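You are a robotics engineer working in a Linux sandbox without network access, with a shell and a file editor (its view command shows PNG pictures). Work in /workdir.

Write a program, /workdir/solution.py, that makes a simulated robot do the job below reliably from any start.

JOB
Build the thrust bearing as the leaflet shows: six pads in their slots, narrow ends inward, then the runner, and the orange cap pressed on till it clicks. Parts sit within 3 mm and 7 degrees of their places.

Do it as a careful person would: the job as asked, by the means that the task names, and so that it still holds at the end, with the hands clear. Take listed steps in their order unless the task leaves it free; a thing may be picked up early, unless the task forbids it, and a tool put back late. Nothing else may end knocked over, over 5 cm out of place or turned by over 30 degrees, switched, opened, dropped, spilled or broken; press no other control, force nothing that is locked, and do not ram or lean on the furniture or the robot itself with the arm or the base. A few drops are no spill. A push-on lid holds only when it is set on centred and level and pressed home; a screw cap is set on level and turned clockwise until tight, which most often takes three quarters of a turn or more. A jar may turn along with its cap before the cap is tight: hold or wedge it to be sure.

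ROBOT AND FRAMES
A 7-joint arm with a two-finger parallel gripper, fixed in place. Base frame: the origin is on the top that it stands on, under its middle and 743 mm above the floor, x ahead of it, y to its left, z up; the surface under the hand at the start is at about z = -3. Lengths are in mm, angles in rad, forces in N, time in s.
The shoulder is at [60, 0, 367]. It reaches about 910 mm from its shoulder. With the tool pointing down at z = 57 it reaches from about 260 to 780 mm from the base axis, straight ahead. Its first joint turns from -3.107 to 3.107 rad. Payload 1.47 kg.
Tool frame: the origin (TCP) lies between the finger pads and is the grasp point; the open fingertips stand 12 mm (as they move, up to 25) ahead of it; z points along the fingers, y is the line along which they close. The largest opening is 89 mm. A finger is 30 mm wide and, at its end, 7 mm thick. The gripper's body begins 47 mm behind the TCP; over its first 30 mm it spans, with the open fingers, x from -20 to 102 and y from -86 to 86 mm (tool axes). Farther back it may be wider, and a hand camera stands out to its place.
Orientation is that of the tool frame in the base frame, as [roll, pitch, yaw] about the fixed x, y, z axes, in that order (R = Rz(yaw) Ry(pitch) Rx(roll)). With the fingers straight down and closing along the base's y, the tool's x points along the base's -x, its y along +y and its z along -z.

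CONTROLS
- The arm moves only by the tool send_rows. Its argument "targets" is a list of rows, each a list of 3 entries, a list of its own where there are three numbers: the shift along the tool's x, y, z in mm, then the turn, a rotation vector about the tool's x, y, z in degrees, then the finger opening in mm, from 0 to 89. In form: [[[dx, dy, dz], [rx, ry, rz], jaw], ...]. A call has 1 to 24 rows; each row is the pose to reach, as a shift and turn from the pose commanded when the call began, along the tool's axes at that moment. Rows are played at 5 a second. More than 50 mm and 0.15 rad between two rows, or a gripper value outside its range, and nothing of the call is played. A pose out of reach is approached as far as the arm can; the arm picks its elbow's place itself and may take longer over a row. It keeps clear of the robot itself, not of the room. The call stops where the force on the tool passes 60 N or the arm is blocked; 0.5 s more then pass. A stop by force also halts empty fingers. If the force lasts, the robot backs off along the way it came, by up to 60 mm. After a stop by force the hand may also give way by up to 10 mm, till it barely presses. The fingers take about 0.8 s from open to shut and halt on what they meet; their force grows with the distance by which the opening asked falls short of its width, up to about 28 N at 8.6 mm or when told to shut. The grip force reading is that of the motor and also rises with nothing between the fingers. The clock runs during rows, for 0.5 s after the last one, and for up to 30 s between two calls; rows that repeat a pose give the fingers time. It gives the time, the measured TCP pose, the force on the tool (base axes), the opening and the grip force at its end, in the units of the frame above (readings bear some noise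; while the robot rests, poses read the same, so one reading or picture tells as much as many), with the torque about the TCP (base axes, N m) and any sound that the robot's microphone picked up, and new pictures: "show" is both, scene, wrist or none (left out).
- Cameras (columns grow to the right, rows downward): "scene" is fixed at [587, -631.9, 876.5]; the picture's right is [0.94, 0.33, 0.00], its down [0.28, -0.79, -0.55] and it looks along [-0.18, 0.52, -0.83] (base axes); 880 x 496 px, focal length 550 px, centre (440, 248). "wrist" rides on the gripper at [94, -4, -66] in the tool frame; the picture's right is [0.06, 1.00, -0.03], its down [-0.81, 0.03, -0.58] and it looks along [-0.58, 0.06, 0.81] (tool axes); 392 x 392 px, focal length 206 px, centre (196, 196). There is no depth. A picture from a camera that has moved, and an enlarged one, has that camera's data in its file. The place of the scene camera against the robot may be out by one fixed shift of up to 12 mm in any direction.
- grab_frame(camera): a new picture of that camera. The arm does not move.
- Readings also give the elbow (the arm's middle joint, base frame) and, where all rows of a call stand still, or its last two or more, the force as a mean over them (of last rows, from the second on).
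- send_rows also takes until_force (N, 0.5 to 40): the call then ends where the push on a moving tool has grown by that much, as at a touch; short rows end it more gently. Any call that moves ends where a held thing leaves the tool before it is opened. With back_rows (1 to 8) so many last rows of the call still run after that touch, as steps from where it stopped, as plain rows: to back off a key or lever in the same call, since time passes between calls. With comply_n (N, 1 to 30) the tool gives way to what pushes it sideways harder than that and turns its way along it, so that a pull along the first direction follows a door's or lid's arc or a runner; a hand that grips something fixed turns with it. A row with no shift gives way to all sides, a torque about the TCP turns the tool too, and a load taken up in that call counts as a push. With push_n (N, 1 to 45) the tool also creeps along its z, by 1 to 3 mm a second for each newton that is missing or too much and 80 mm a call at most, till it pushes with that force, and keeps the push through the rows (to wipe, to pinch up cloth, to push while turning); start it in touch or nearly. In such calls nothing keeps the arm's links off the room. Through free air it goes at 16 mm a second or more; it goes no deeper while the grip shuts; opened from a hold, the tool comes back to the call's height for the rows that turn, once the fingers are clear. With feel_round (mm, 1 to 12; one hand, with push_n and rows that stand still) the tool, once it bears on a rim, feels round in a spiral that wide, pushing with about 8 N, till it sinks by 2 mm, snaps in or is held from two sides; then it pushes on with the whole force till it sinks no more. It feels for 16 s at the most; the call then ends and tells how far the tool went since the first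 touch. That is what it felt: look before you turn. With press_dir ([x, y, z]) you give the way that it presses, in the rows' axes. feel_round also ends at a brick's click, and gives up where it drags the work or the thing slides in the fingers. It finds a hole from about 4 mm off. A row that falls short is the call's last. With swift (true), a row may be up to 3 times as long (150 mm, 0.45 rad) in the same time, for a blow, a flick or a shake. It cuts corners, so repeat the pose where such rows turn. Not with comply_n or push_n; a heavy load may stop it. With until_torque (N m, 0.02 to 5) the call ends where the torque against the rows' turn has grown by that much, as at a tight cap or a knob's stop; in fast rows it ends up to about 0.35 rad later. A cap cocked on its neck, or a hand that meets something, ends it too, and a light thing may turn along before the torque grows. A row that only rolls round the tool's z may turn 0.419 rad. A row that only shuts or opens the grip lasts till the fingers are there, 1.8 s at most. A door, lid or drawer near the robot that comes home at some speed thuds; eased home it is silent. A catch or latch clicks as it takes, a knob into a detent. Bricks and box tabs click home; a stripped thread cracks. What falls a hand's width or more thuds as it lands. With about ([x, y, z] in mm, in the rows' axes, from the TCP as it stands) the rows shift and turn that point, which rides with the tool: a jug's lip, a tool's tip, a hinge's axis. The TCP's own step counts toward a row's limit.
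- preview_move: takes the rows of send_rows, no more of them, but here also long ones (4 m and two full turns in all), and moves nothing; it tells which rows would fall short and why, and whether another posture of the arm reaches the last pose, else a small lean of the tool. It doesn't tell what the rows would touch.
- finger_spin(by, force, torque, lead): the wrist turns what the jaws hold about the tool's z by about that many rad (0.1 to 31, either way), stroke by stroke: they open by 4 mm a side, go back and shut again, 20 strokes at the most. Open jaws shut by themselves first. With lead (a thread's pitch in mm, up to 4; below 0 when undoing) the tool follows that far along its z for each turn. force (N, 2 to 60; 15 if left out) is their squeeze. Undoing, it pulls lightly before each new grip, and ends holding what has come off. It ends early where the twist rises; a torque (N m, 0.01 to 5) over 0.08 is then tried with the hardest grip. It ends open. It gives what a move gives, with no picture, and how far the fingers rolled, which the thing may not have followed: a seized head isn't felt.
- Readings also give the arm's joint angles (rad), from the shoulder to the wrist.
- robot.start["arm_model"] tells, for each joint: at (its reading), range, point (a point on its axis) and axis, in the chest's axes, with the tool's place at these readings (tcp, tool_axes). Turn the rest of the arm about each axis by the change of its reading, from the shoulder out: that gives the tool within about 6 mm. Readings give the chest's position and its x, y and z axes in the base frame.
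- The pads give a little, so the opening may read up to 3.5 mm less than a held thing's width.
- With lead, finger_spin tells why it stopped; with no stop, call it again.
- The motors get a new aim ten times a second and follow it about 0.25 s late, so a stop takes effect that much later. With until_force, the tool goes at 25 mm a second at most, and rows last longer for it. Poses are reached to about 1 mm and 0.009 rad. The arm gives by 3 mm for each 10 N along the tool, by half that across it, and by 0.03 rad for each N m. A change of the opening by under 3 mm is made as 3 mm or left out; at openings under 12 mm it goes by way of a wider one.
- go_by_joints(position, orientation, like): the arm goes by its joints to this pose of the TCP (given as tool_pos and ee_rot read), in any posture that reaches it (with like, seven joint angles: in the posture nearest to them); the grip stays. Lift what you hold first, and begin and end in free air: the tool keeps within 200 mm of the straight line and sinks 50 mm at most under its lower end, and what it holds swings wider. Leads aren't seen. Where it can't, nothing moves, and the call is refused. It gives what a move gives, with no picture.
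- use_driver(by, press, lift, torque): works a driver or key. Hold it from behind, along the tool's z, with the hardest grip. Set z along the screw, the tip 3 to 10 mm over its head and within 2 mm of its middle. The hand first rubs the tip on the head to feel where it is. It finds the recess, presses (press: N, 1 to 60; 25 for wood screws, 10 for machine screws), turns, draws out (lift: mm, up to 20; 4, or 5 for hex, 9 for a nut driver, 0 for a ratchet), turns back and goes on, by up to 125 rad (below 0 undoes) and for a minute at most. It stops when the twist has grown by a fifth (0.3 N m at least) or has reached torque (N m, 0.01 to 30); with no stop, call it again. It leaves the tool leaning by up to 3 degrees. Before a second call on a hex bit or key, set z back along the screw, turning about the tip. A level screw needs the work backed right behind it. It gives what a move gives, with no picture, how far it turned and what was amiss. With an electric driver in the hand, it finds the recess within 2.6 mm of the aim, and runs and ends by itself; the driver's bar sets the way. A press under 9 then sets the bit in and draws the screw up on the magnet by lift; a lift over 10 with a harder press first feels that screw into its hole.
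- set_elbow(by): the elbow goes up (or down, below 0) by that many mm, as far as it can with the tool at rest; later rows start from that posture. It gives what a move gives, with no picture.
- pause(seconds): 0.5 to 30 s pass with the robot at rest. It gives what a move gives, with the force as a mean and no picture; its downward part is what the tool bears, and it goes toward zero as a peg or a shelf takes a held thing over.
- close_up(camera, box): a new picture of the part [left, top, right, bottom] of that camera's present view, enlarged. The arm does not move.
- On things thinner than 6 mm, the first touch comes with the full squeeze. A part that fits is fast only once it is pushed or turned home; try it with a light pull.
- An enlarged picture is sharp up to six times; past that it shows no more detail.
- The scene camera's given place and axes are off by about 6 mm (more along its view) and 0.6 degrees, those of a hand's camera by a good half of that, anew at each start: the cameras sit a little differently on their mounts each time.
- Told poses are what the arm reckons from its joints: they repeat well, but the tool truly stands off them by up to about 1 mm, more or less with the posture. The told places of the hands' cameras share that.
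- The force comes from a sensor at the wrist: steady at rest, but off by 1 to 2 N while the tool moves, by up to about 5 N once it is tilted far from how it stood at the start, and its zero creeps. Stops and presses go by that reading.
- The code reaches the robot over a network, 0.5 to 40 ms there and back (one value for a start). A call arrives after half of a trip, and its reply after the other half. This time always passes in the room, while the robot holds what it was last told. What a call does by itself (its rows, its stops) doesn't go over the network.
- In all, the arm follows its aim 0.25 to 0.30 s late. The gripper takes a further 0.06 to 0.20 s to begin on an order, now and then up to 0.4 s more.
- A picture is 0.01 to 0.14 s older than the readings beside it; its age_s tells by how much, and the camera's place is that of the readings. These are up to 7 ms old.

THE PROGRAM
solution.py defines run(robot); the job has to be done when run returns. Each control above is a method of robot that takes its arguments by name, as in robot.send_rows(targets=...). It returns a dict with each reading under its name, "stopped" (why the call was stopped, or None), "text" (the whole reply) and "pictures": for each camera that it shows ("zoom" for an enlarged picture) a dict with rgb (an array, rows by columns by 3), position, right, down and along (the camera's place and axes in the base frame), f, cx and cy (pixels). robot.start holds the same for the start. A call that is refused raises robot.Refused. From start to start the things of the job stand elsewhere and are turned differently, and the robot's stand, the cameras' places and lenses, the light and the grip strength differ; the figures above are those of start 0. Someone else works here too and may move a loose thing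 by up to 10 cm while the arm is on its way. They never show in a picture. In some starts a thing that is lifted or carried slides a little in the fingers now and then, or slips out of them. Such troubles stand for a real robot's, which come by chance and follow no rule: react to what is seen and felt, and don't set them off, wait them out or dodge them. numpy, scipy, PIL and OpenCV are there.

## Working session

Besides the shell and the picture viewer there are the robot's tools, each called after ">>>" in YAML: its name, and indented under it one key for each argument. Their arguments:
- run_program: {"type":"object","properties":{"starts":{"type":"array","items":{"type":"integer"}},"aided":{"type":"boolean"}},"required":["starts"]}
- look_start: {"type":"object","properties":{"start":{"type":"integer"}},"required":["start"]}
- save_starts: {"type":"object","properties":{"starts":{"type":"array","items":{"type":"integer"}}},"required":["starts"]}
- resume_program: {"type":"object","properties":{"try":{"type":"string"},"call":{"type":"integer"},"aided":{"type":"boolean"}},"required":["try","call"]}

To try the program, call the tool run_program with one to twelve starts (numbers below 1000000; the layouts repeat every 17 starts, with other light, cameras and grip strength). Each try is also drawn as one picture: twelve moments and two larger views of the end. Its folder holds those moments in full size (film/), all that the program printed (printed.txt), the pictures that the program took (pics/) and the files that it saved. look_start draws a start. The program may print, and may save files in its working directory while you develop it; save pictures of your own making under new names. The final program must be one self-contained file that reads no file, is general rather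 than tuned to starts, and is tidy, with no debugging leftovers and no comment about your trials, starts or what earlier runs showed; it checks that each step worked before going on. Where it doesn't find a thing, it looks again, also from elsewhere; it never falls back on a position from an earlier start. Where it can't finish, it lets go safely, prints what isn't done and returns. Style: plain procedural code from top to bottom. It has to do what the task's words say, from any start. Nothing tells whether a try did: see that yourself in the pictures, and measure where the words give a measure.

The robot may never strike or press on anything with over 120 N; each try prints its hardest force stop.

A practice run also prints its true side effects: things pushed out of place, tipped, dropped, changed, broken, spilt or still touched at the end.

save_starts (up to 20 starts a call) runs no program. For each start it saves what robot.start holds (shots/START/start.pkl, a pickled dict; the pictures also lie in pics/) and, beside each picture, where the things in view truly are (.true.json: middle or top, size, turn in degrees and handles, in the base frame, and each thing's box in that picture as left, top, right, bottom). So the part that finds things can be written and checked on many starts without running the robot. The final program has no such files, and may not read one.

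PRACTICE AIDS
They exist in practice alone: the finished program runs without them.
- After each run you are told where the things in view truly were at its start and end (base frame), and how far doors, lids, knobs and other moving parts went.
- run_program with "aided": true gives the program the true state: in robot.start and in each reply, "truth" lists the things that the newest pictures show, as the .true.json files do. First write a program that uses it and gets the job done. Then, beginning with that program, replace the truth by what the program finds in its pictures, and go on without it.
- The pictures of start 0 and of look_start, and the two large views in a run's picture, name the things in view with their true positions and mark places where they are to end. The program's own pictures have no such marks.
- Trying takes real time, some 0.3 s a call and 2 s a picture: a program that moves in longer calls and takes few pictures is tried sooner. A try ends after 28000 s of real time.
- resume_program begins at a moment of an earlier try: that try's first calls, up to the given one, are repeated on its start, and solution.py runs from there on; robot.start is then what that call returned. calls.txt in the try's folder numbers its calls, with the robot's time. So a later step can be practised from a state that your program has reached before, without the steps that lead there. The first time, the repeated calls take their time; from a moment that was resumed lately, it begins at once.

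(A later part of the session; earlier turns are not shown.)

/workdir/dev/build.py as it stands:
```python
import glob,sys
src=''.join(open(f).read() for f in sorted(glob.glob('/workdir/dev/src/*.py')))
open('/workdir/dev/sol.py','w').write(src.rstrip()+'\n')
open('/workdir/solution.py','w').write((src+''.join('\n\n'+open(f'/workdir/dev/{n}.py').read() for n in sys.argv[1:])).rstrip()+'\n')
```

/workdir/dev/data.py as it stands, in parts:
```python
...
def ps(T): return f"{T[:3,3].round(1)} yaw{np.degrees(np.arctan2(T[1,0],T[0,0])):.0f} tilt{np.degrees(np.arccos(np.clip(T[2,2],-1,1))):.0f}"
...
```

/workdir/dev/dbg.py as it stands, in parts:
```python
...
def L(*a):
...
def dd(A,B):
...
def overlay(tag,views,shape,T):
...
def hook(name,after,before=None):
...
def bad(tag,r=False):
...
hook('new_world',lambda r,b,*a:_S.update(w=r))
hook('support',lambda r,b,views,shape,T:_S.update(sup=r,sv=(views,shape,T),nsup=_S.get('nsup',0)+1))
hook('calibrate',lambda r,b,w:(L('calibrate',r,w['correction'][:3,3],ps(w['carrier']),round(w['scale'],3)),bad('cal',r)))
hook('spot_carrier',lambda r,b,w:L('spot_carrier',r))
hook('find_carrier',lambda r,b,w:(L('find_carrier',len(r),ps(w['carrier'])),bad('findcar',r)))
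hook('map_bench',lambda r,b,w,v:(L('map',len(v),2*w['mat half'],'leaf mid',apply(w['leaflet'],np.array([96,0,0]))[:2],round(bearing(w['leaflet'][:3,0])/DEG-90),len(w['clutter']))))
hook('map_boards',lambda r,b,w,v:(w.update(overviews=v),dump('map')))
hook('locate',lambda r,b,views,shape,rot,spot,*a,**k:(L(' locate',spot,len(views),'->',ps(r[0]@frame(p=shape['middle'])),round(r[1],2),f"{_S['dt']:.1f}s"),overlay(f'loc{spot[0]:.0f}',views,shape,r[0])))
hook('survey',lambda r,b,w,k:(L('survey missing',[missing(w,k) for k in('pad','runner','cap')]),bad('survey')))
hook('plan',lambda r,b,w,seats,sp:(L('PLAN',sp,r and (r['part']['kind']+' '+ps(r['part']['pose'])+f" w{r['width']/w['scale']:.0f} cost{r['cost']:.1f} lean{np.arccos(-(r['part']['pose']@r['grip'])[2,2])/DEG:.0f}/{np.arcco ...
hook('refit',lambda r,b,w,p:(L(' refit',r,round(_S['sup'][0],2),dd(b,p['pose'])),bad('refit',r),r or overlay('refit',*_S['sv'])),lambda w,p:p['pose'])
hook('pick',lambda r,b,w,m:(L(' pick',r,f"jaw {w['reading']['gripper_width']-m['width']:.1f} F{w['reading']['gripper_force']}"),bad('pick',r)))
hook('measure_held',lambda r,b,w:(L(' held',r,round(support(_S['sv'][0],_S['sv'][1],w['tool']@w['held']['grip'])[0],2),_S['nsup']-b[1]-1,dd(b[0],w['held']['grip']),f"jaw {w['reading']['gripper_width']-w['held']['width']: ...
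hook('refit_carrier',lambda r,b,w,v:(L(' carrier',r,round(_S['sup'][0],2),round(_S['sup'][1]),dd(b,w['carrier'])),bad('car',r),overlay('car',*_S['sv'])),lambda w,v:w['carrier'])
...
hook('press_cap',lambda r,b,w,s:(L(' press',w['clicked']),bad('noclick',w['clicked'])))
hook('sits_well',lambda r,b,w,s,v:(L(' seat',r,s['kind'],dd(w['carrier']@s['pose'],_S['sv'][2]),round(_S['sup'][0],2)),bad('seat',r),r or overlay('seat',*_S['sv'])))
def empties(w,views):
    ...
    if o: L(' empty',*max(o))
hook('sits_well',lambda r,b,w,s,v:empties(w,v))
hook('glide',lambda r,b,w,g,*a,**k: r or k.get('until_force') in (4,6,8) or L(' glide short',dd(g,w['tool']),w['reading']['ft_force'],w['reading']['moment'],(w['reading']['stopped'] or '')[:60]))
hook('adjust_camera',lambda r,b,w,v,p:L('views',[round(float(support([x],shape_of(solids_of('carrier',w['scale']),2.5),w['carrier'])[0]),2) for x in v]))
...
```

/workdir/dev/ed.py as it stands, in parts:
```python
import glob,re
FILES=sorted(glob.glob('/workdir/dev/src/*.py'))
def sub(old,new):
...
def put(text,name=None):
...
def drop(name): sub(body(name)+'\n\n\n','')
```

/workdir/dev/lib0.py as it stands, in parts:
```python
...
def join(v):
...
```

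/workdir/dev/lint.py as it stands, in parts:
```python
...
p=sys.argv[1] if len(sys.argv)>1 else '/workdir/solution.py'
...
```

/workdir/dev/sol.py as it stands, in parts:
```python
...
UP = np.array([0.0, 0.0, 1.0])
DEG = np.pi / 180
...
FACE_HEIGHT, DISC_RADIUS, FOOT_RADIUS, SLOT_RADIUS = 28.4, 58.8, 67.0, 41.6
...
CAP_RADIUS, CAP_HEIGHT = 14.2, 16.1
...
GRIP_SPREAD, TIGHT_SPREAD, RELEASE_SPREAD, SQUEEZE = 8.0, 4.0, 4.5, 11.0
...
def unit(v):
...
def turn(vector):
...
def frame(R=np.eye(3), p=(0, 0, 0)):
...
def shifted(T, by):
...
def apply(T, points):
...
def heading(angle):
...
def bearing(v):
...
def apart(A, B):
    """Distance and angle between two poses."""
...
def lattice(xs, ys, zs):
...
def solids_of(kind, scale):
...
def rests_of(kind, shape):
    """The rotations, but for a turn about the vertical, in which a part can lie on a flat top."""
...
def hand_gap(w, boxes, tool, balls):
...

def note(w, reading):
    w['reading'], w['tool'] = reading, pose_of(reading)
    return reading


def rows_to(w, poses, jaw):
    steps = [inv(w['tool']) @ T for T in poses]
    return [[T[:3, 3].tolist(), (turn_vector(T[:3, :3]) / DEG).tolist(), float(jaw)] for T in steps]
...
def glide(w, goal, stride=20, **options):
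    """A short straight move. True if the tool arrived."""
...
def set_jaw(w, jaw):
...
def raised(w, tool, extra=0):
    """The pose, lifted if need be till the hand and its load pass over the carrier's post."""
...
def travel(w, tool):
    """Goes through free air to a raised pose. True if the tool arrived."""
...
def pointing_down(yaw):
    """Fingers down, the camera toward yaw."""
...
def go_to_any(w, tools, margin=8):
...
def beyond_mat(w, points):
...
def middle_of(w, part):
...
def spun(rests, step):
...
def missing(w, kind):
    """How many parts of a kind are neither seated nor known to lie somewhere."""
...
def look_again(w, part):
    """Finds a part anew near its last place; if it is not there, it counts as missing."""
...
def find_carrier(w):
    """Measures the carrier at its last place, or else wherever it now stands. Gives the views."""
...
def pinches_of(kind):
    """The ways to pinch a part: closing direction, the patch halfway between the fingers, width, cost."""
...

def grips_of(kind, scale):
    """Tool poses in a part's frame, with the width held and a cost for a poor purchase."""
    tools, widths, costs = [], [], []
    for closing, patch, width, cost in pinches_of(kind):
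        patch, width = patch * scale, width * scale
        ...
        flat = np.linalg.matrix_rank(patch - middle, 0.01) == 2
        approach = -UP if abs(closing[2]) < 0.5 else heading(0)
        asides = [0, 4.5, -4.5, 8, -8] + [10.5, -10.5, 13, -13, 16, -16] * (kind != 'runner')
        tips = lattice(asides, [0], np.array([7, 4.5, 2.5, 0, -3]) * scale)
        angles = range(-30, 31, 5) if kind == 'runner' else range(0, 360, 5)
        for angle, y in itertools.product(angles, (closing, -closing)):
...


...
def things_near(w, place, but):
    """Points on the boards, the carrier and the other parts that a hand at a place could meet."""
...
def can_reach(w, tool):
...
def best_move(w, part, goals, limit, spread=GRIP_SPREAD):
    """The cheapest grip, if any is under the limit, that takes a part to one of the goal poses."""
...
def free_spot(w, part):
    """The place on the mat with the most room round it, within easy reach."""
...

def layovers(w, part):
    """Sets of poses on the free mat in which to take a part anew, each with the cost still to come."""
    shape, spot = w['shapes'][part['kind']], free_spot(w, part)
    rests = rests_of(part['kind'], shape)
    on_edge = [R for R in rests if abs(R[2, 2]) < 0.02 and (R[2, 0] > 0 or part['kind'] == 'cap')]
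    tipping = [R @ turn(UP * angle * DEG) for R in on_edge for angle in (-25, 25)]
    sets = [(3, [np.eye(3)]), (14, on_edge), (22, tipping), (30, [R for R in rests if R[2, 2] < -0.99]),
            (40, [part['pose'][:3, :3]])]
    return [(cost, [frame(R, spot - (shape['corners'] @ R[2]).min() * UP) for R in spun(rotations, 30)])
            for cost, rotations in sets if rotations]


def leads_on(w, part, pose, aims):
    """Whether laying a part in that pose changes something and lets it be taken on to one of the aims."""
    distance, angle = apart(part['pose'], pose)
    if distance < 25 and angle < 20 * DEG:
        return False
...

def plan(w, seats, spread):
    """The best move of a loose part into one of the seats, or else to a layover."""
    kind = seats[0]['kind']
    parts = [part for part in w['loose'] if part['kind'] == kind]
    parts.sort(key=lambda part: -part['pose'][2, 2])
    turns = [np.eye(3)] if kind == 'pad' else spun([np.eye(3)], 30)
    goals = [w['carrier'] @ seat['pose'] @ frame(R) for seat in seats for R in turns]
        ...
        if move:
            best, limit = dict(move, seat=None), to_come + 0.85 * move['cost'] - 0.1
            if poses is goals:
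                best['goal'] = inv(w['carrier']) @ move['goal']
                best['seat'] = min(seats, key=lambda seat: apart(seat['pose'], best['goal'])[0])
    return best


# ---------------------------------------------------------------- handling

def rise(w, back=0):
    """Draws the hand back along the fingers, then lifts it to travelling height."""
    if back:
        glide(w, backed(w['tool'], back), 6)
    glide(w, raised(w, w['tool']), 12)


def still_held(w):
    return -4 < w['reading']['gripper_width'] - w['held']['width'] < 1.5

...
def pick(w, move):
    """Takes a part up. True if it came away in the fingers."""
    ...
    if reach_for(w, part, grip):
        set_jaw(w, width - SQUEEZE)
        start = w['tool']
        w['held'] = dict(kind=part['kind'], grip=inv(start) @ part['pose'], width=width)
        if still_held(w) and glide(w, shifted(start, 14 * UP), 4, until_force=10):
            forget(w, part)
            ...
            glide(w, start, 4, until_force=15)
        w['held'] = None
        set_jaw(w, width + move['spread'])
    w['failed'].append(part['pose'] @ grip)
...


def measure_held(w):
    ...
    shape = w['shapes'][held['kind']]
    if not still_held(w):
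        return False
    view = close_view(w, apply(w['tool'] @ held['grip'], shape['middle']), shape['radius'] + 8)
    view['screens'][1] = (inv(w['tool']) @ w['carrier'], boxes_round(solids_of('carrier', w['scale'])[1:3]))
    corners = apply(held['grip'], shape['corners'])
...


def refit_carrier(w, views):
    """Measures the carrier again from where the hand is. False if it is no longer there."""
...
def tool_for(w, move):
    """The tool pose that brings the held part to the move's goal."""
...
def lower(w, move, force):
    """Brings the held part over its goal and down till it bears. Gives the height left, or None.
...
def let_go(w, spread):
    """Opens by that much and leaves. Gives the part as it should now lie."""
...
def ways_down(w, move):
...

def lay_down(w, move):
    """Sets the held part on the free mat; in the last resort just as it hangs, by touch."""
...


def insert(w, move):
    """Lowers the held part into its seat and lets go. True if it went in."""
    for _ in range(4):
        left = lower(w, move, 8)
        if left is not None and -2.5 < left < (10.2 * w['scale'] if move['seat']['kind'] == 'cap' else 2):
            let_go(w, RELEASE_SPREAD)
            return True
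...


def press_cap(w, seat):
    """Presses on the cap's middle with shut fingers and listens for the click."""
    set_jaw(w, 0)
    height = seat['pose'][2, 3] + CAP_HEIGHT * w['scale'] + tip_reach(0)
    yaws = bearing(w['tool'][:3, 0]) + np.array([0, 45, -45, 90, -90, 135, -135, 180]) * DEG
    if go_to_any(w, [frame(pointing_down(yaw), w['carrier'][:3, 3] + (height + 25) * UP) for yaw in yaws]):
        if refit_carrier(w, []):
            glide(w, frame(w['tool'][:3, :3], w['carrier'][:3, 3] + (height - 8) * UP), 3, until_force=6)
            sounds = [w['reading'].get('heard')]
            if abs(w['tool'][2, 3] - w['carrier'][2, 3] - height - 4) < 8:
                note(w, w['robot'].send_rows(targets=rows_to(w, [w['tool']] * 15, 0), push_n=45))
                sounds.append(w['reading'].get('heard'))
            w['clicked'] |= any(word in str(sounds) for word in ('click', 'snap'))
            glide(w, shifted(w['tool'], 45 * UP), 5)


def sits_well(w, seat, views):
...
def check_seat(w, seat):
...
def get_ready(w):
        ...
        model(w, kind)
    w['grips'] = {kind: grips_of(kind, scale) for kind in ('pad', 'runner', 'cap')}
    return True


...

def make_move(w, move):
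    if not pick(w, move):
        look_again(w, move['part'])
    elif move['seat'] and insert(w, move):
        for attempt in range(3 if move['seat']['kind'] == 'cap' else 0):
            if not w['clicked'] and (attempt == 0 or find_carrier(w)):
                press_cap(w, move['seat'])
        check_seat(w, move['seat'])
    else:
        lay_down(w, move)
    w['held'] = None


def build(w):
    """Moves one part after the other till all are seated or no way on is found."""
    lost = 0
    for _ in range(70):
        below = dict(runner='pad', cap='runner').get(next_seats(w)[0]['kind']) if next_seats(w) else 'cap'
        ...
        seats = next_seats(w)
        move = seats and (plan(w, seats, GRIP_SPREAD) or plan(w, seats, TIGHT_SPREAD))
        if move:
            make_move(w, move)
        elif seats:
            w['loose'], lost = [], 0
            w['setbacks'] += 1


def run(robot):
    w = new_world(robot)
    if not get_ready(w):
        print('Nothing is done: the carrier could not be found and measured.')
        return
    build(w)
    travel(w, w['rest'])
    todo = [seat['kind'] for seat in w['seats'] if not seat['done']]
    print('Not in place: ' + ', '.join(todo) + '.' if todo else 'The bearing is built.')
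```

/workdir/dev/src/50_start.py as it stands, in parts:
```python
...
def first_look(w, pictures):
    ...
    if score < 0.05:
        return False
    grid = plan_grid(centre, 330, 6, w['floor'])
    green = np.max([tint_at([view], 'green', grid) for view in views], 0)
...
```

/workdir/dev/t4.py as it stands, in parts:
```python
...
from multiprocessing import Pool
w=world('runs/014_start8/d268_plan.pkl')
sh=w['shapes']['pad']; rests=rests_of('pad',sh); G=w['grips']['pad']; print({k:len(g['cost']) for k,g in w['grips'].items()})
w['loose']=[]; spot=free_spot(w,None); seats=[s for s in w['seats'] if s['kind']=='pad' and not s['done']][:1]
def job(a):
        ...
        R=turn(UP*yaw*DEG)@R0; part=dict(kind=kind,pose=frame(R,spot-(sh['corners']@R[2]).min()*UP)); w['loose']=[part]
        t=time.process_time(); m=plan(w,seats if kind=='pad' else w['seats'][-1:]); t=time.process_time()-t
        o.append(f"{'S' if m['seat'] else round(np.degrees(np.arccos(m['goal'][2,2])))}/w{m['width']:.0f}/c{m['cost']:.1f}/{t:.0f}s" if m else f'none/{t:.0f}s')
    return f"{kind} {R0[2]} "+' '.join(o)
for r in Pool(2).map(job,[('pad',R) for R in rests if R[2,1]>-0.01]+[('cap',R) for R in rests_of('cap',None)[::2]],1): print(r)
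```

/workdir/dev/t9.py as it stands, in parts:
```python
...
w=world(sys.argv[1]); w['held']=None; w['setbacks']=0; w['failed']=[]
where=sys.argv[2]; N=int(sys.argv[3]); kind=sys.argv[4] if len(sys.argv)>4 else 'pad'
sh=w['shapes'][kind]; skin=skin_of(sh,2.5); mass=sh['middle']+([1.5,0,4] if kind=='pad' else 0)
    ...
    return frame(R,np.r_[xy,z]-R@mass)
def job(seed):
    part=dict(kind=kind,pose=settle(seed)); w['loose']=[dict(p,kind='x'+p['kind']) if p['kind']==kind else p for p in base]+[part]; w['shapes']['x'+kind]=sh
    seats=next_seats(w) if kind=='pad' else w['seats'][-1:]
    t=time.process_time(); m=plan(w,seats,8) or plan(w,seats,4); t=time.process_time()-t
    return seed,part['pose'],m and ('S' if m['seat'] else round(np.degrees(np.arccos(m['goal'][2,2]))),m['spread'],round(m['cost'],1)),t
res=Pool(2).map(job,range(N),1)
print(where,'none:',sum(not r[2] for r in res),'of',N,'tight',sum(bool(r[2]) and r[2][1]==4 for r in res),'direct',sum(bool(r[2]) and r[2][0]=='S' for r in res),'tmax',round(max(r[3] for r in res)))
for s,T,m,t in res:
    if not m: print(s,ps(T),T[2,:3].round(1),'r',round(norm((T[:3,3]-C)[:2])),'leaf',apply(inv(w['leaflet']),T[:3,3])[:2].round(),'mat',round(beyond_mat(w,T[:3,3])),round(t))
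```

```bash
cd /workdir && export OMP_NUM_THREADS=1 OPENBLAS_NUM_THREADS=1 && for a in "runs/019_start7/d246_map.pkl pads 50" "runs/019_start7/d315_map.pkl carrier 50" "runs/019_start7/d315_map.pkl all 50" "runs/019_start6/d351_map.pkl carrier 40" "runs/019_start13/d219_plan.pkl all 50" "runs/019_start12/d260_plan.pkl all 40 cap"; do echo $a; python3 dev/t9.py $a; done
```

```text
runs/019_start7/d246_map.pkl pads 50
pads none: 6 of 50 tight 1 direct 7 tmax 34
10 [ 600.2 -184.6   18.4] yaw14 tilt90 [-1.  0. -0.] r 164 leaf [-183. -107.] mat -175 4
12 [713.1 -61.2   4.8] yaw-1 tilt46 [-0.7 -0.   0.7] r 190 leaf [ -16. -125.] mat -24 4
16 [702.8 -52.4   8.9] yaw159 tilt180 [ 0.  0. -1.] r 178 leaf [ -15. -112.] mat -22 9
19 [713.6 -77.4   8.5] yaw11 tilt90 [-1. -0.  0.] r 193 leaf [ -29. -135.] mat -37 3
39 [ 649.8 -140.2   18.4] yaw-85 tilt90 [-1.  0.  0.] r 161 leaf [-118. -121.] mat -124 5
41 [705.1 -75.    3.9] yaw-37 tilt38 [ 0.2 -0.6  0.8] r 184 leaf [ -32. -127.] mat -40 8
runs/019_start7/d315_map.pkl carrier 50
carrier none: 14 of 50 tight 1 direct 2 tmax 39
6 [578.1  44.8   9.1] yaw-64 tilt90 [0.4 0.9 0. ] r 100 leaf [-11.  46.] mat -3 19
7 [520.4 -11.2  35.9] yaw4 tilt90 [0.4 0.9 0. ] r 28 leaf [-90.  60.] mat -81 34
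13 [ 603.  -192.4   18.4] yaw-107 tilt90 [-1. -0. -0.] r 172 leaf [-187. -114.] mat -169 4
14 [577.9 -96.6   8.4] yaw119 tilt90 [-1. -0.  0.] r 78 leaf [-125.  -37.] mat -124 3
18 [ 493.5 -110.2    8.5] yaw52 tilt90 [-1. -0.  0.] r 78 leaf [-186.   23.] mat -180 2
27 [588.2   6.6   9.1] yaw42 tilt90 [0.4 0.9 0. ] r 78 leaf [-36.  16.] mat -31 11
28 [446.2 -40.9   8.5] yaw-101 tilt90 [-1. -0. -0.] r 79 leaf [-158.  102.] mat -145 3
29 [500.8 -44.5  31.7] yaw-103 tilt47 [-0.7 -0.   0.7] r 25 leaf [-128.   56.] mat -120 39
30 [603.2  -0.9   8.8] yaw-76 tilt180 [-0. -0. -1.] r 87 leaf [-33.  -1.] mat -29 8
31 [510.4 -19.6  35.3] yaw-172 tilt90 [-1. -0. -0.] r 24 leaf [-103.   63.] mat -94 11
41 [456.3 -20.2   9.1] yaw-78 tilt90 [0.4 0.9 0. ] r 71 leaf [-135.  106.] mat -122 14
44 [606.9 -34.7   4. ] yaw-64 tilt38 [0.2 0.6 0.8] r 82 leaf [-58. -24.] mat -56 7
47 [496.9 -51.   40.5] yaw-83 tilt132 [-0.7 -0.  -0.7] r 30 leaf [-136.   55.] mat -128 10
49 [556.7  27.9   4.7] yaw94 tilt46 [-0.7 -0.   0.7] r 74 leaf [-37.  54.] mat -29 3
runs/019_start7/d315_map.pkl all 50
all none: 7 of 50 tight 0 direct 6 tmax 23
8 [ 861.9 -133.7    3.9] yaw129 tilt39 [ 0.2 -0.6  0.8] r 350 leaf [  13. -288.] mat 22 9
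11 [190.7 -42.2   3.9] yaw-8 tilt39 [ 0.3 -0.6  0.8] r 334 leaf [-310.  308.] mat -100 12
14 [ 824.2 -165.     8.9] yaw-4 tilt180 [ 0.  0. -1.] r 325 leaf [ -34. -276.] mat 6 14
31 [675.7 -57.9   4.7] yaw-29 tilt46 [-0.7 -0.   0.7] r 152 leaf [-36. -93.] mat -41 1
34 [287.2  95.6   8.5] yaw134 tilt90 [-1.  0.  0.] r 273 leaf [-142.  311.] mat -110 1
41 [ 839.5 -170.8    3.7] yaw-29 tilt27 [0.  0.4 0.9] r 341 leaf [ -30. -292.] mat 22 18
45 [596.5  -3.3   4.8] yaw99 tilt45 [ 0.7 -0.   0.7] r 80 leaf [-39.   3.] mat -35 10
runs/019_start6/d351_map.pkl carrier 40
carrier none: 10 of 40 tight 1 direct 6 tmax 55
3 [ 474.5 -460.1   10.3] yaw18 tilt90 [ 0.4 -0.9  0. ] r 153 leaf [ -6. 189.] mat -37 15
4 [ 349.1 -338.6   32.9] yaw-80 tilt46 [-0.7 -0.   0.7] r 33 leaf [-101.   43.] mat -138 37
8 [ 308.5 -397.6    5.1] yaw114 tilt39 [ 0.3 -0.6  0.8] r 95 leaf [-36.  14.] mat -74 14
13 [ 467.6 -474.5   10. ] yaw-89 tilt180 [ 0.  0. -1.] r 161 leaf [ 10. 185.] mat -22 13
14 [ 434.1 -398.7    9.7] yaw-39 tilt90 [-1.  0. -0.] r 80 leaf [-58. 138.] mat -92 3
18 [ 345.9 -406.4    9.7] yaw-179 tilt90 [-1.  0. -0.] r 77 leaf [-34.  52.] mat -71 2
25 [ 406.3 -336.3   43.7] yaw104 tilt93 [ 0.7 -0.7 -0.1] r 24 leaf [-114.   98.] mat -149 55
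26 [ 295.3 -469.7   10.1] yaw-179 tilt180 [ 0.  0. -1.] r 158 leaf [38. 15.] mat -1 14
28 [ 303.7 -329.8    9.7] yaw-49 tilt90 [-1. -0.  0.] r 79 leaf [-101.   -3.] mat -140 3
34 [ 389.7 -413.7    5.2] yaw112 tilt39 [ 0.2 -0.6  0.8] r 76 leaf [-35.  97.] mat -70 8
runs/019_start13/d219_plan.pkl all 50
Still running in the background as job /tmp/bash_jobs.1000/a808131abe8d (pid 5669).
```

```bash
cd /workdir && export OMP_NUM_THREADS=1 OPENBLAS_NUM_THREADS=1 && kill -- -$(cat /tmp/bash_jobs.1000/a808131abe8d/pid); sed -i "s/w\['seats'\]\[-1:\]); t=/w['seats'][-1:],8); t=/; s/rests_of('cap',None)\[::2\]/rests_of('cap',None)/; s#runs/014_start8/d268_plan.pkl#runs/019_start7/d315_map.pkl#; s/^w\['loose'\]=\[\]; /w['loose']=[]; w['held']=None; w['failed']=[]; /" dev/t4.py && time python3 dev/t4.py
```

```text
{'pad': 19744, 'runner': 6144, 'cap': 40128}
pad [0.25 0.57 0.78] S/w27/c4.2/1s S/w27/c4.2/1s S/w27/c4.2/1s S/w27/c4.2/1s S/w27/c4.2/1s 0/w27/c1.2/4s
pad [0.   0.42 0.91] S/w36/c3.0/2s S/w36/c3.0/2s S/w36/c3.0/2s S/w36/c3.0/2s S/w36/c3.0/2s S/w36/c3.0/2s
pad [0.4  0.92 0.  ] 90/w22/c3.8/2s 90/w22/c3.8/2s 90/w22/c3.8/2s 90/w22/c3.8/2s 90/w22/c3.8/2s 90/w22/c3.8/2s
pad [1. 0. 0.] 0/w39/c2.8/2s 0/w39/c2.9/3s 0/w39/c2.9/3s 0/w39/c2.9/3s 0/w39/c2.9/3s 0/w39/c2.9/3s
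pad [0.7  0.   0.71] S/w39/c3.5/2s S/w39/c3.5/2s S/w36/c3.6/3s S/w36/c3.6/3s S/w39/c3.5/2s S/w36/c3.6/3s
pad [0. 0. 1.] S/w36/c1.5/2s S/w36/c1.5/2s S/w36/c1.5/2s S/w36/c1.5/2s S/w36/c1.5/2s S/w36/c1.5/2s
pad [-0.71  0.    0.7 ] 0/w39/c2.7/3s 0/w39/c2.7/3s 0/w39/c2.7/3s 0/w39/c3.1/3s 0/w39/c2.7/3s 0/w39/c2.7/3s
pad [-1.  0.  0.] 90/w22/c5.3/0s 90/w22/c4.9/0s 90/w22/c5.3/0s 90/w22/c5.3/0s 90/w22/c4.9/0s 90/w22/c5.3/0s
pad [-0.  0. -1.] 90/w39/c4.6/0s 90/w39/c4.6/0s 90/w39/c7.6/0s 90/w39/c7.6/0s 90/w39/c4.6/0s 90/w39/c7.6/0s
cap [0. 0. 1.] S/w27/c0.9/0s S/w27/c0.9/0s S/w27/c0.9/0s S/w27/c0.9/0s S/w27/c0.9/0s S/w27/c0.9/0s
cap [-1.  0.  0.] S/w27/c3.1/0s S/w27/c3.0/0s S/w27/c3.0/0s S/w27/c3.0/0s S/w27/c3.4/0s S/w27/c3.0/0s
cap [-0.  0. -1.] 180/w27/c0.6/3s 90/w27/c9.2/0s 180/w27/c0.6/3s 180/w27/c0.6/3s 180/w27/c0.6/3s 180/w27/c0.6/3s
real	0m59.308s
user	1m49.181s
sys	0m0.368s
```

```bash
cd /workdir/dev && cat > /tmp/e.py <<'E'
import sys; sys.path.insert(0,'/workdir/dev')
from ed import *
sub('''def grips_of(kind, scale):''','''def rough_pinches(part):
    """Likewise, right across a part as it lies, in any level direction. It may turn in such a pinch."""
    corners = np.vstack([solid.reshape(-1, 3) for solid in solids_of(part['kind'], 1)])
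    middle, pinches = corners[corners[:, 2] >= 0].mean(0), []
    for yaw in range(0, 180, 15):
        closing, *plane = turn(UP * yaw * DEG) @ part['pose'][:3, :3]
        depths = (corners - middle) @ closing
        patch = lattice([depths.min() + np.ptp(depths) / 2], [-5, 0, 5], [-4, 0, 4]) @ [closing, *plane]
        pinches.append((closing, middle + patch, np.ptp(depths), np.ptp(depths) / 10))
    return pinches


def grips_of(kind, pinches, scale):''')
sub("cost in pinches_of(kind):","cost in pinches:")
sub('''        approach = -UP if abs(closing[2]) < 0.5 else heading(0)
''','''        approach = unit(np.cross(closing, UP if abs(closing[2]) < 0.5 else heading(0)))
''')
sub("angles = range(-30, 31, 5) if kind == 'runner'","angles = range(60, 121, 5) if kind == 'runner'")
sub("grips_of(kind, scale) for kind","grips_of(kind, pinches_of(kind), scale) for kind")
put('''
def layovers(w, part):
    """Sets of poses on the free mat in which to take a part anew, each with the cost still to come."""
    shape, spot = w['shapes'][part['kind']], free_spot(w, part)
    rests = rests_of(part['kind'], shape)
    on_edge = [R for R in rests if abs(R[2, 2]) < 0.02]
    if part['kind'] == 'pad':
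        on_edge = [R for R in on_edge if R[2, 0] > 0]
        tipping = [R @ turn(UP * angle * DEG) for R in on_edge for angle in (-25, 25)]
    else:
        on_edge, tipping = [R @ spin for R in on_edge for spin in spun([np.eye(3)], 30)[:6]], []
    sets = [(3, [np.eye(3)]), (8, [R for R in rests if 0.5 < R[2, 2] < 0.99]), (14, on_edge), (22, tipping),
            (30, [R for R in rests if R[2, 2] < -0.99]), (40, [part['pose'][:3, :3]])]
    return [(cost, [frame(R, spot - (shape['corners'] @ R[2]).min() * UP) for R in spun(rotations, 30)])
            for cost, rotations in sets if rotations]
''')
sub('''                best['seat'] = min(seats, key=lambda seat: apart(seat['pose'], best['goal'])[0])
    return best
''','''                best['seat'] = min(seats, key=lambda seat: apart(seat['pose'], best['goal'])[0])
    return best


def plan_rescue(w, kind):
    """A move that fetches a hemmed-in part to the free mat, with any hold and less room to spare."""
    for part in w['loose']:
        if part['kind'] == kind:
            pinches = pinches_of(kind) + (rough_pinches(part) if kind != 'runner' else [])
            bold = dict(w, grips={kind: grips_of(kind, pinches, w['scale'])}, room=w['room'] - [0, 0, 0, 7])
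            move = best_move(bold, part, layovers(w, part)[-1][1], np.inf, TIGHT_SPREAD)
            if move:
                return dict(move, seat=None, goal=None)
    return None
''')
E
python3 /tmp/e.py && cd .. && python3 dev/build.py && python3 dev/lint.py && export OMP_NUM_THREADS=1 OPENBLAS_NUM_THREADS=1 && python3 - <<'E'
s=open('dev/t9.py').read()
a=s.index('def job'); s=s[:a]+'''def job(seed):
    part=dict(kind=kind,pose=settle(seed)); w['loose']=[dict(p,kind='x'+p['kind']) if p['kind']==kind else p for p in base]+[part]; w['shapes']['x'+kind]=sh
    t=time.process_time(); m=best_move(w,part,layovers(w,part)[-1][1],np.inf,4); r=m or plan_rescue(w,kind); t=time.process_time()-t
    why=''
    if not r:
        why='things' if not plan_rescue(dict(w,room=w['room'][:1]+[0,0,900,0]),kind) else 'room'
    return seed,part['pose'],bool(m),r and (round(r['width']),round(r['cost'],1)),t,why
res=Pool(2).map(job,eval(sys.argv[3]),1)
print(where,'none:',sum(not r[3] for r in res),'rescued',sum(bool(r[3]) and not r[2] for r in res),'of',len(res),'tmax',round(max(r[4] for r in res)))
for s,T,m,r,t,why in res:
    if not m: print(s,ps(T),T[2,:3].round(1),'r',round(norm((T[:3,3]-C)[:2])),'leaf',apply(inv(w['leaflet']),T[:3,3])[:2].round(),'mat',round(beyond_mat(w,T[:3,3])),f'{t:.0f}s',r and (r[0],float(r[1])),why)
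'''
s=s.replace("N=int(sys.argv[3]); ","")
open('dev/t9.py','w').write(s)
E
python3 - <<'E'
import sys; sys.path.insert(0,'/workdir/dev')
from sol import *
g=grips_of('runner',pinches_of('runner'),1); print(len(g['cost']),g['tool'][:,2,2].min(),g['tool'][:,2,2].max())
E
(timeout 270 python3 dev/t9.py runs/019_start7/d246_map.pkl pads 10,12,16,19,39,41; timeout 280 python3 dev/t9.py runs/019_start8/d233_map.pkl pads 1,10,39)
```

```text
unused: ['plan_rescue']
unused local locate {'score'}
long lines: [751, 992, 1020]
6144 -1.0000000000000002 -0.8660254037844385Traceback (most recent call last):
  File "/workdir/dev/t9.py", line 6, in <module>
    w=world(sys.argv[1]); w['held']=None; w['setbacks']=0; w['failed']=[]
  File "/workdir/dev/data.py", line 13, in world
    w['grips']={k:sol.grips_of(k,w['scale']) for k in ('pad','runner','cap')}
                  ~~~~~~~~~~~~^^^^^^^^^^^^^^
TypeError: grips_of() missing 1 required positional argument: 'scale'
Traceback (most recent call last):
  File "/workdir/dev/t9.py", line 6, in <module>
    w=world(sys.argv[1]); w['held']=None; w['setbacks']=0; w['failed']=[]
  File "/workdir/dev/data.py", line 13, in world
    w['grips']={k:sol.grips_of(k,w['scale']) for k in ('pad','runner','cap')}
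                  ~~~~~~~~~~~~^^^^^^^^^^^^^^
TypeError: grips_of() missing 1 required positional argument: 'scale'
```

```bash
cd /workdir && export OMP_NUM_THREADS=1 OPENBLAS_NUM_THREADS=1 && sed -i "s/sol.grips_of(k,w/sol.grips_of(k,sol.pinches_of(k),w/" dev/data.py && (timeout 170 python3 dev/t9.py runs/019_start7/d246_map.pkl pads 10,12,16,19,39,41; timeout 100 python3 dev/t9.py runs/019_start8/d233_map.pkl pads 1,10,39; timeout 300 python3 dev/t9.py runs/019_start7/d315_map.pkl carrier 6,7,13,14,18,27,28,29,30,31,41,44,47,49)
```

```text
pads none: 0 rescued 6 of 6 tmax 9
10 [ 600.2 -184.6   18.4] yaw14 tilt90 [-1.  0. -0.] r 164 leaf [-183. -107.] mat -175 5s (37, 4.6) 
12 [713.1 -61.2   4.8] yaw-1 tilt46 [-0.7 -0.   0.7] r 190 leaf [ -16. -125.] mat -24 9s (36, 5.8) 
16 [702.8 -52.4   8.9] yaw159 tilt180 [ 0.  0. -1.] r 178 leaf [ -15. -112.] mat -22 4s (27, 4.1) 
19 [713.6 -77.4   8.5] yaw11 tilt90 [-1. -0.  0.] r 193 leaf [ -29. -135.] mat -37 2s (22, 3.2) 
39 [ 649.8 -140.2   18.4] yaw-85 tilt90 [-1.  0.  0.] r 161 leaf [-118. -121.] mat -124 7s (39, 4.3) 
41 [705.1 -75.    3.9] yaw-37 tilt38 [ 0.2 -0.6  0.8] r 184 leaf [ -32. -127.] mat -40 3s (27, 2.6) 
pads none: 1 rescued 2 of 3 tmax 16
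1 [ 448.  -301.4    7.7] yaw-39 tilt180 [ 0. -0. -1.] r 87 leaf [-180.  -42.] mat -161 16s None things
10 [ 593.  -371.5   17.8] yaw138 tilt90 [-1. -0.  0.] r 244 leaf [-111. -187.] mat -60 5s (44, 4.8) 
39 [ 648.7 -336.3    7.3] yaw142 tilt90 [-1. -0.  0.] r 278 leaf [ -46. -195.] mat -11 2s (39, 4.6) 
carrier none: 2 rescued 12 of 14 tmax 38
6 [578.1  44.8   9.1] yaw-64 tilt90 [0.4 0.9 0. ] r 100 leaf [-11.  46.] mat -3 9s (27, 4.5) 
7 [520.4 -11.2  35.9] yaw4 tilt90 [0.4 0.9 0. ] r 28 leaf [-90.  60.] mat -81 16s (35, 4.5) 
13 [ 603.  -192.4   18.4] yaw-107 tilt90 [-1. -0. -0.] r 172 leaf [-187. -114.] mat -169 6s (40, 4.3) 
14 [577.9 -96.6   8.4] yaw119 tilt90 [-1. -0.  0.] r 78 leaf [-125.  -37.] mat -124 6s (39, 4.9) 
18 [ 493.5 -110.2    8.5] yaw52 tilt90 [-1. -0.  0.] r 78 leaf [-186.   23.] mat -180 9s (41, 5.5) 
27 [588.2   6.6   9.1] yaw42 tilt90 [0.4 0.9 0. ] r 78 leaf [-36.  16.] mat -31 9s (28, 5.2) 
28 [446.2 -40.9   8.5] yaw-101 tilt90 [-1. -0. -0.] r 79 leaf [-158.  102.] mat -145 14s (41, 6.5) 
29 [500.8 -44.5  31.7] yaw-103 tilt47 [-0.7 -0.   0.7] r 25 leaf [-128.   56.] mat -120 38s None things
30 [603.2  -0.9   8.8] yaw-76 tilt180 [-0. -0. -1.] r 87 leaf [-33.  -1.] mat -29 3s (27, 3.2) 
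31 [510.4 -19.6  35.3] yaw-172 tilt90 [-1. -0. -0.] r 24 leaf [-103.   63.] mat -94 12s (40, 5.5) 
41 [456.3 -20.2   9.1] yaw-78 tilt90 [0.4 0.9 0. ] r 71 leaf [-135.  106.] mat -122 11s (36, 4.6) 
44 [606.9 -34.7   4. ] yaw-64 tilt38 [0.2 0.6 0.8] r 82 leaf [-58. -24.] mat -56 3s (27, 4.3) 
47 [496.9 -51.   40.5] yaw-83 tilt132 [-0.7 -0.  -0.7] r 30 leaf [-136.   55.] mat -128 35s None things
49 [556.7  27.9   4.7] yaw94 tilt46 [-0.7 -0.   0.7] r 74 leaf [-37.  54.] mat -29 12s (36, 7.3) 
```

```bash
cd /workdir/dev && cat > /tmp/e.py <<'E'
import sys; sys.path.insert(0,'/workdir/dev')
from ed import *
sub('''def plan(w, seats, spread):''','''def parts_to_take(w, kind):
    """The loose parts of a kind, the upright ones first. Any that lie on the carrier must go first."""
    parts = sorted((part for part in w['loose'] if part['kind'] == kind), key=lambda part: -part['pose'][2, 2])
    offsets = [norm((middle_of(w, part) - w['carrier'][:3, 3])[:2]) for part in parts]
    return [part for part, offset in zip(parts, offsets) if offset < FOOT_RADIUS * w['scale']] or parts


def plan(w, seats, spread):''')
sub('''    parts = [part for part in w['loose'] if part['kind'] == kind]
    parts.sort(key=lambda part: -part['pose'][2, 2])
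''','''    parts = parts_to_take(w, kind)
''')
sub("dict(move, seat=None), to_come","dict(move, seat=None, rough=False), to_come")
put('''
def plan_rescue(w, kind):
    """A move that fetches a hemmed-in part to the free mat, with any hold and less room to spare."""
    for part in parts_to_take(w, kind):
        pinches = pinches_of(kind) + (rough_pinches(part) if kind != 'runner' else [])
        bold = dict(w, grips={kind: grips_of(kind, pinches, w['scale'])}, room=w['room'] - [0, 0, 0, 7])
        move = best_move(bold, part, layovers(w, part)[-1][1], np.inf, TIGHT_SPREAD)
        if move:
            return dict(move, seat=None, rough=True)
    return None
''')
sub('''        set_jaw(w, width - SQUEEZE)
        start = w['tool']
        w['held'] = dict(kind=part['kind'], grip=inv(start) @ part['pose'], width=width)
''','''        if move['rough']:
            width = max(set_jaw(w, 0), 10)
        else:
            set_jaw(w, width - SQUEEZE)
        start = w['tool']
        w['held'] = dict(kind=part['kind'], grip=inv(start) @ part['pose'], width=width)
''')
sub('''        w['held'] = None
        set_jaw(w, width + move['spread'])''','''        w['held'] = None
        set_jaw(w, move['width'] + move['spread'])''')
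put('''
def lower_blindly(w):
    """Takes the held part over the free mat just as it hangs, and down till it touches."""
    spot, own = free_spot(w, None), shifted(w['tool'], -(w['tool'] @ w['held']['grip'])[:3, 3])
    tools = [frame(turn(UP * yaw * DEG), spot + 10 * UP) @ own for yaw in sorted(range(-180, 180, 15), key=abs)]
    go_to_any(w, (raised(w, tool) for tool in tools if can_reach(w, tool)), 0)
    corners = box_corners(hand_boxes(w['held']['width'], w['held']['width'] + RELEASE_SPREAD))
    height = apply(w['tool'], corners)[:, 2].min() - w['floor']
    glide(w, shifted(w['tool'], (0.5 - height) * UP), 5, until_force=4)


def lay_down(w, move):
    """Sets the held part on the free mat, lets go and looks how it lies."""
    for way in [] if move['rough'] else ways_down(w, move):
        if not still_held(w) or lower(w, way, 4) is not None:
            break
        rise(w)
    else:
        lower_blindly(w)
    if still_held(w):
        width, things = w['held']['width'], things_near(w, apply(w['tool'], 20 * UP), None)
        roomy = hand_gap(w, hand_boxes(width + 6, width + 18), w['tool'], things) > 0
        w['failed'].append(w['tool'])
        look_again(w, let_go(w, 18 if roomy else RELEASE_SPREAD))
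''','lay_down')
put('''
def press_cap(w, seat):
    """Presses on the cap's middle with shut fingers and listens for the click."""
    set_jaw(w, 0)
    height = seat['pose'][2, 3] + CAP_HEIGHT * w['scale'] + tip_reach(0)
    yaws = bearing(w['tool'][:3, 0]) + np.array([0, 45, -45, 90, -90, 135, -135, 180]) * DEG
    above = [frame(pointing_down(yaw), w['carrier'][:3, 3] + (height + 25) * UP) for yaw in yaws]
    if not go_to_any(w, above) or not refit_carrier(w, []):
        return
    glide(w, frame(w['tool'][:3, :3], w['carrier'][:3, 3] + (height - 8) * UP), 3, until_force=6)
    if w['reading']['stopped'] and abs(w['tool'][2, 3] - w['carrier'][2, 3] - height - 4) < 8:
        note(w, w['robot'].send_rows(targets=[[[0, 0, 0], [0, 0, 0], 0]] * 15, push_n=45))
        if not w['clicked']:
            note(w, w['robot'].send_rows(targets=[[[0, 0, 2.5], [0, 0, 0], 0]] * 5))
    glide(w, shifted(w['tool'], 45 * UP), 5)
''')
put('''
def note(w, reading):
    """Keeps the newest reading, and whether the cap's click has been heard."""
    w['reading'], w['tool'] = reading, pose_of(reading)
    w['clicked'] |= any(word in str(reading.get('heard')) for word in ('click', 'snap'))
    return reading
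''')
put('''
def make_move(w, move):
    """Takes a part to its seat or, failing that, to the free mat."""
    seat = move['seat']
    if not pick(w, move):
        look_again(w, move['part'])
    elif seat and insert(w, move):
        for attempt in range(3 if seat['kind'] == 'cap' else 0):
            if attempt == 0 or (not w['clicked'] and find_carrier(w)):
                press_cap(w, seat)
        check_seat(w, seat)
        if seat['done']:
            w['setbacks'] = 0
    elif still_held(w):
        lay_down(w, move)
    w['held'] = None
''')
sub('''        move = seats and (plan(w, seats, GRIP_SPREAD) or plan(w, seats, TIGHT_SPREAD))
        if move:
            make_move(w, move)
        elif seats:
''','''        if not seats or seats[0]['kind'] != kind:
            continue
        move = plan(w, seats, GRIP_SPREAD) or plan(w, seats, TIGHT_SPREAD) or plan_rescue(w, kind)
        if move:
            w['clicked'] = False
            make_move(w, move)
        else:
''')
sub('''    for _ in range(4):
        left = lower(w, move, 8)''','''    for _ in range(4):
        if not still_held(w):
            break
        left = lower(w, move, 8)''')
sub('''        rise(w)
        if not still_held(w):
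            break
    return False''','''        rise(w)
    return False''')
put('''
def run(robot):
    w = new_world(robot)
    if not get_ready(w):
        print('Nothing is done: the carrier could not be found and measured.')
        return
    try:
        build(w)
    except robot.Refused as refusal:
        print(f'Stopped, as a move was refused: {refusal}')
        if w['held']:
            lower_blindly(w)
            let_go(w, RELEASE_SPREAD)
    travel(w, w['rest'])
    todo = [seat['kind'] for seat in w['seats'] if not seat['done']]
    if todo:
        print('Not in place: ' + ', '.join(todo) + '.')
    elif not w['clicked']:
        print('All parts are in place, but the cap was not heard to click.')
    else:
        print('The bearing is built.')
''')
E
python3 /tmp/e.py && cd .. && python3 dev/build.py && python3 dev/lint.py; grep -h "TEXT" runs/019_*/log.txt | sed 's/^[^ ]* [^ ]* //' | sort | uniq -c | sort -rn | head; grep -h PUSH runs/019_*/log.txt
```

```text
unused: []
unused local locate {'score'}
long lines: [753, 994, 1022, 1367, 1557]
      8 TEXT heard: snap
      3 TEXT heard: thud
[402 629s] PUSH [446.2, 259.1, 105.8] [-10.6, -16.2, 45.5] snap
[507 814s] PUSH [227.3, -436.4, 103.8] [0.8, 20.8, 45.2] snap
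[418 617s] PUSH [451.8, 227.3, 108.3] [-12.7, -14.7, 44.4] snap
[414 607s] PUSH [516.5, -217.3, 107.3] [-12.7, 13.8, 44.9] snap
[510 752s] PUSH [382.5, -338.9, 109.2] [-9.2, 17.7, 44.2] snap
[737 1134s] PUSH [525.8, -38.8, 107.6] [-18.5, -4.9, 45.5] snap
[2086 3296s] PUSH [391.2, -237.3, 110.8] [-12.9, 3.9, 44.5] snap
[404 632s] PUSH [485.4, -295.5, 106.4] [-12.7, 17.4, 44.7] snap
```

```bash
cd /workdir && cat dev/build.py && python3 - <<'E'
s=open('dev/dbg.py').read()
a=s.index("hook('locate'"); b=s.index("hook('survey'")
s=s[:a]+'''def _ident(r,b,w,kind,spot,views):
    sh=w['shapes'][kind]; best=max(_S['cands'],key=lambda c:c[0],default=None); got=missing(w,kind)<b
    if got or (best and best[0]>0.47) or not _S.get('round'):
        L(' identify',kind,got,spot[:2].round(),len(views),best and (ps(best[2])+f" up{best[2][2,:3]} {best[0]:.2f} len{best[1]:.0f} twin{best[3]:.2f}"),f"{_S['dt']:.0f}s")
        if best: overlay(f'loc{spot[0]:.0f}',views,sh,best[2])
def _twin(r,b,views,shape,T):
    a=_support(views,shape,r); o=_support(views,shape,T if r is not T else fit(views,shape,T@shape['upturn'],hold=np.eye(6)*0.5))[0]
    _S.setdefault('cands',[]).append((*a,r,o)); _S['twin']=f"{a[0]:.2f} twin{o:.2f}"+(' FLIP' if r is not T else ''); _S['rw']=(views,shape,r)
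hook('right_way_up',_twin)
hook('identify',_ident,lambda w,kind,*a:(_S.update(cands=[]),missing(w,kind))[1])
hook('search_round',lambda r,b,w,k,c:(_S.update(round=0),b and L('search_round',c[:2].round(),missing(w,k))),lambda w,k,c:(_S.update(round=1),missing(w,k))[1])
hook('plan_rescue',lambda r,b,w,k:(L('RESCUE',r and ps(r['part']['pose'])+f" w{r['width']:.0f} cost{r['cost']:.1f} lean{np.arccos(-(r['part']['pose']@r['grip'])[2,2].clip(-1,1))/DEG:.0f}",f"{_S['dt']:.0f}s"),r and bad('rescue')))
hook('lower_blindly',lambda r,b,w:L(' blind',ps(w['tool']),bool(w['reading']['stopped'])))
'''+s[b:]
s=s.replace("hook('support',","_support=support\nhook('support',")
s=s.replace("round(support(_S['sv'][0],_S['sv'][1],w['tool']@w['held']['grip'])[0],2),_S['nsup']-b[1]-1,","_S['twin'] if r else '',_S['nsup']-b[1]-2,")
s=s.replace("dd(w['carrier']@s['pose'],_S['sv'][2]),round(_S['sup'][0],2)),bad('seat',r),r or overlay('seat',*_S['sv'])","_S['twin'],dd(w['carrier']@s['pose'],_S['rw'][2])),bad('seat',r),r or overlay('seat',*_S['rw'])")
s=s.replace("L('find_carrier',len(r),","L('find_carrier',len(r),round(_S['sup'][0],2),")
s=s.replace("hook('sits_well',lambda r,b,w,s,v:empties(w,v))\n","")
s=s.replace("(r['part']['kind']+' '+ps(r['part']['pose'])+f\" w","(r['part']['kind']+' '+ps(r['part']['pose'])+f\" up{r['part']['pose'][2,:3]} w")
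open('dev/dbg.py','w').write(s)
open('dev/drop.py','w').write('''
# practice only: lets parts fall at random places to exercise the recovery
_insert=insert; _D={'n':0}
def insert(w,move):
    g=_D.setdefault('g',np.random.default_rng(int(w['scale']*1e6)))
    if _D['n']<3 and g.random()<0.42:
        _D['n']+=1
        here=(w['tool']@w['held']['grip'])[:3,3]; goal=(w['carrier']@move['goal'])[:3,3]
        to=goal+unit((here-goal)*[1,1,0])*g.choice([0,20,45,80]) if g.random()<0.7 else here
        tool=tool_for(w,move); travel(w,raised(w,shifted(tool,(to-goal)*[1,1,0])))
        L('DROP',w['held']['kind'],to[:2].round()); _S['notes'].append('DROP'); j=w['jaw']
        set_jaw(w,w['held']['width']+12); set_jaw(w,j)
    return _insert(w,move)
''')
E
grep -h ' empty' runs/019_*/log.txt | awk '{print $4}' | sort -rn | uniq -c | head -5
```

```text
import glob,sys
src=''.join(open(f).read() for f in sorted(glob.glob('/workdir/dev/src/*.py')))
open('/workdir/dev/sol.py','w').write(src.rstrip()+'\n')
open('/workdir/solution.py','w').write((src+''.join('\n\n'+open(f'/workdir/dev/{n}.py').read() for n in sys.argv[1:])).rstrip()+'\n')
      4 0.67
      1 0.34
      3 0.33
      3 0.32
      7 0.31
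```

```bash
cd /workdir && python3 dev/build.py dbg drop && python3 dev/lint.py && python3 -c "
import solution" && rm -f log.txt
```

```text
unused: ['empties']
unused local locate {'score'}
unused local _ident {'r'}
unused local _twin {'b'}
long lines: [753, 994, 1022, 1367, 1557]
```

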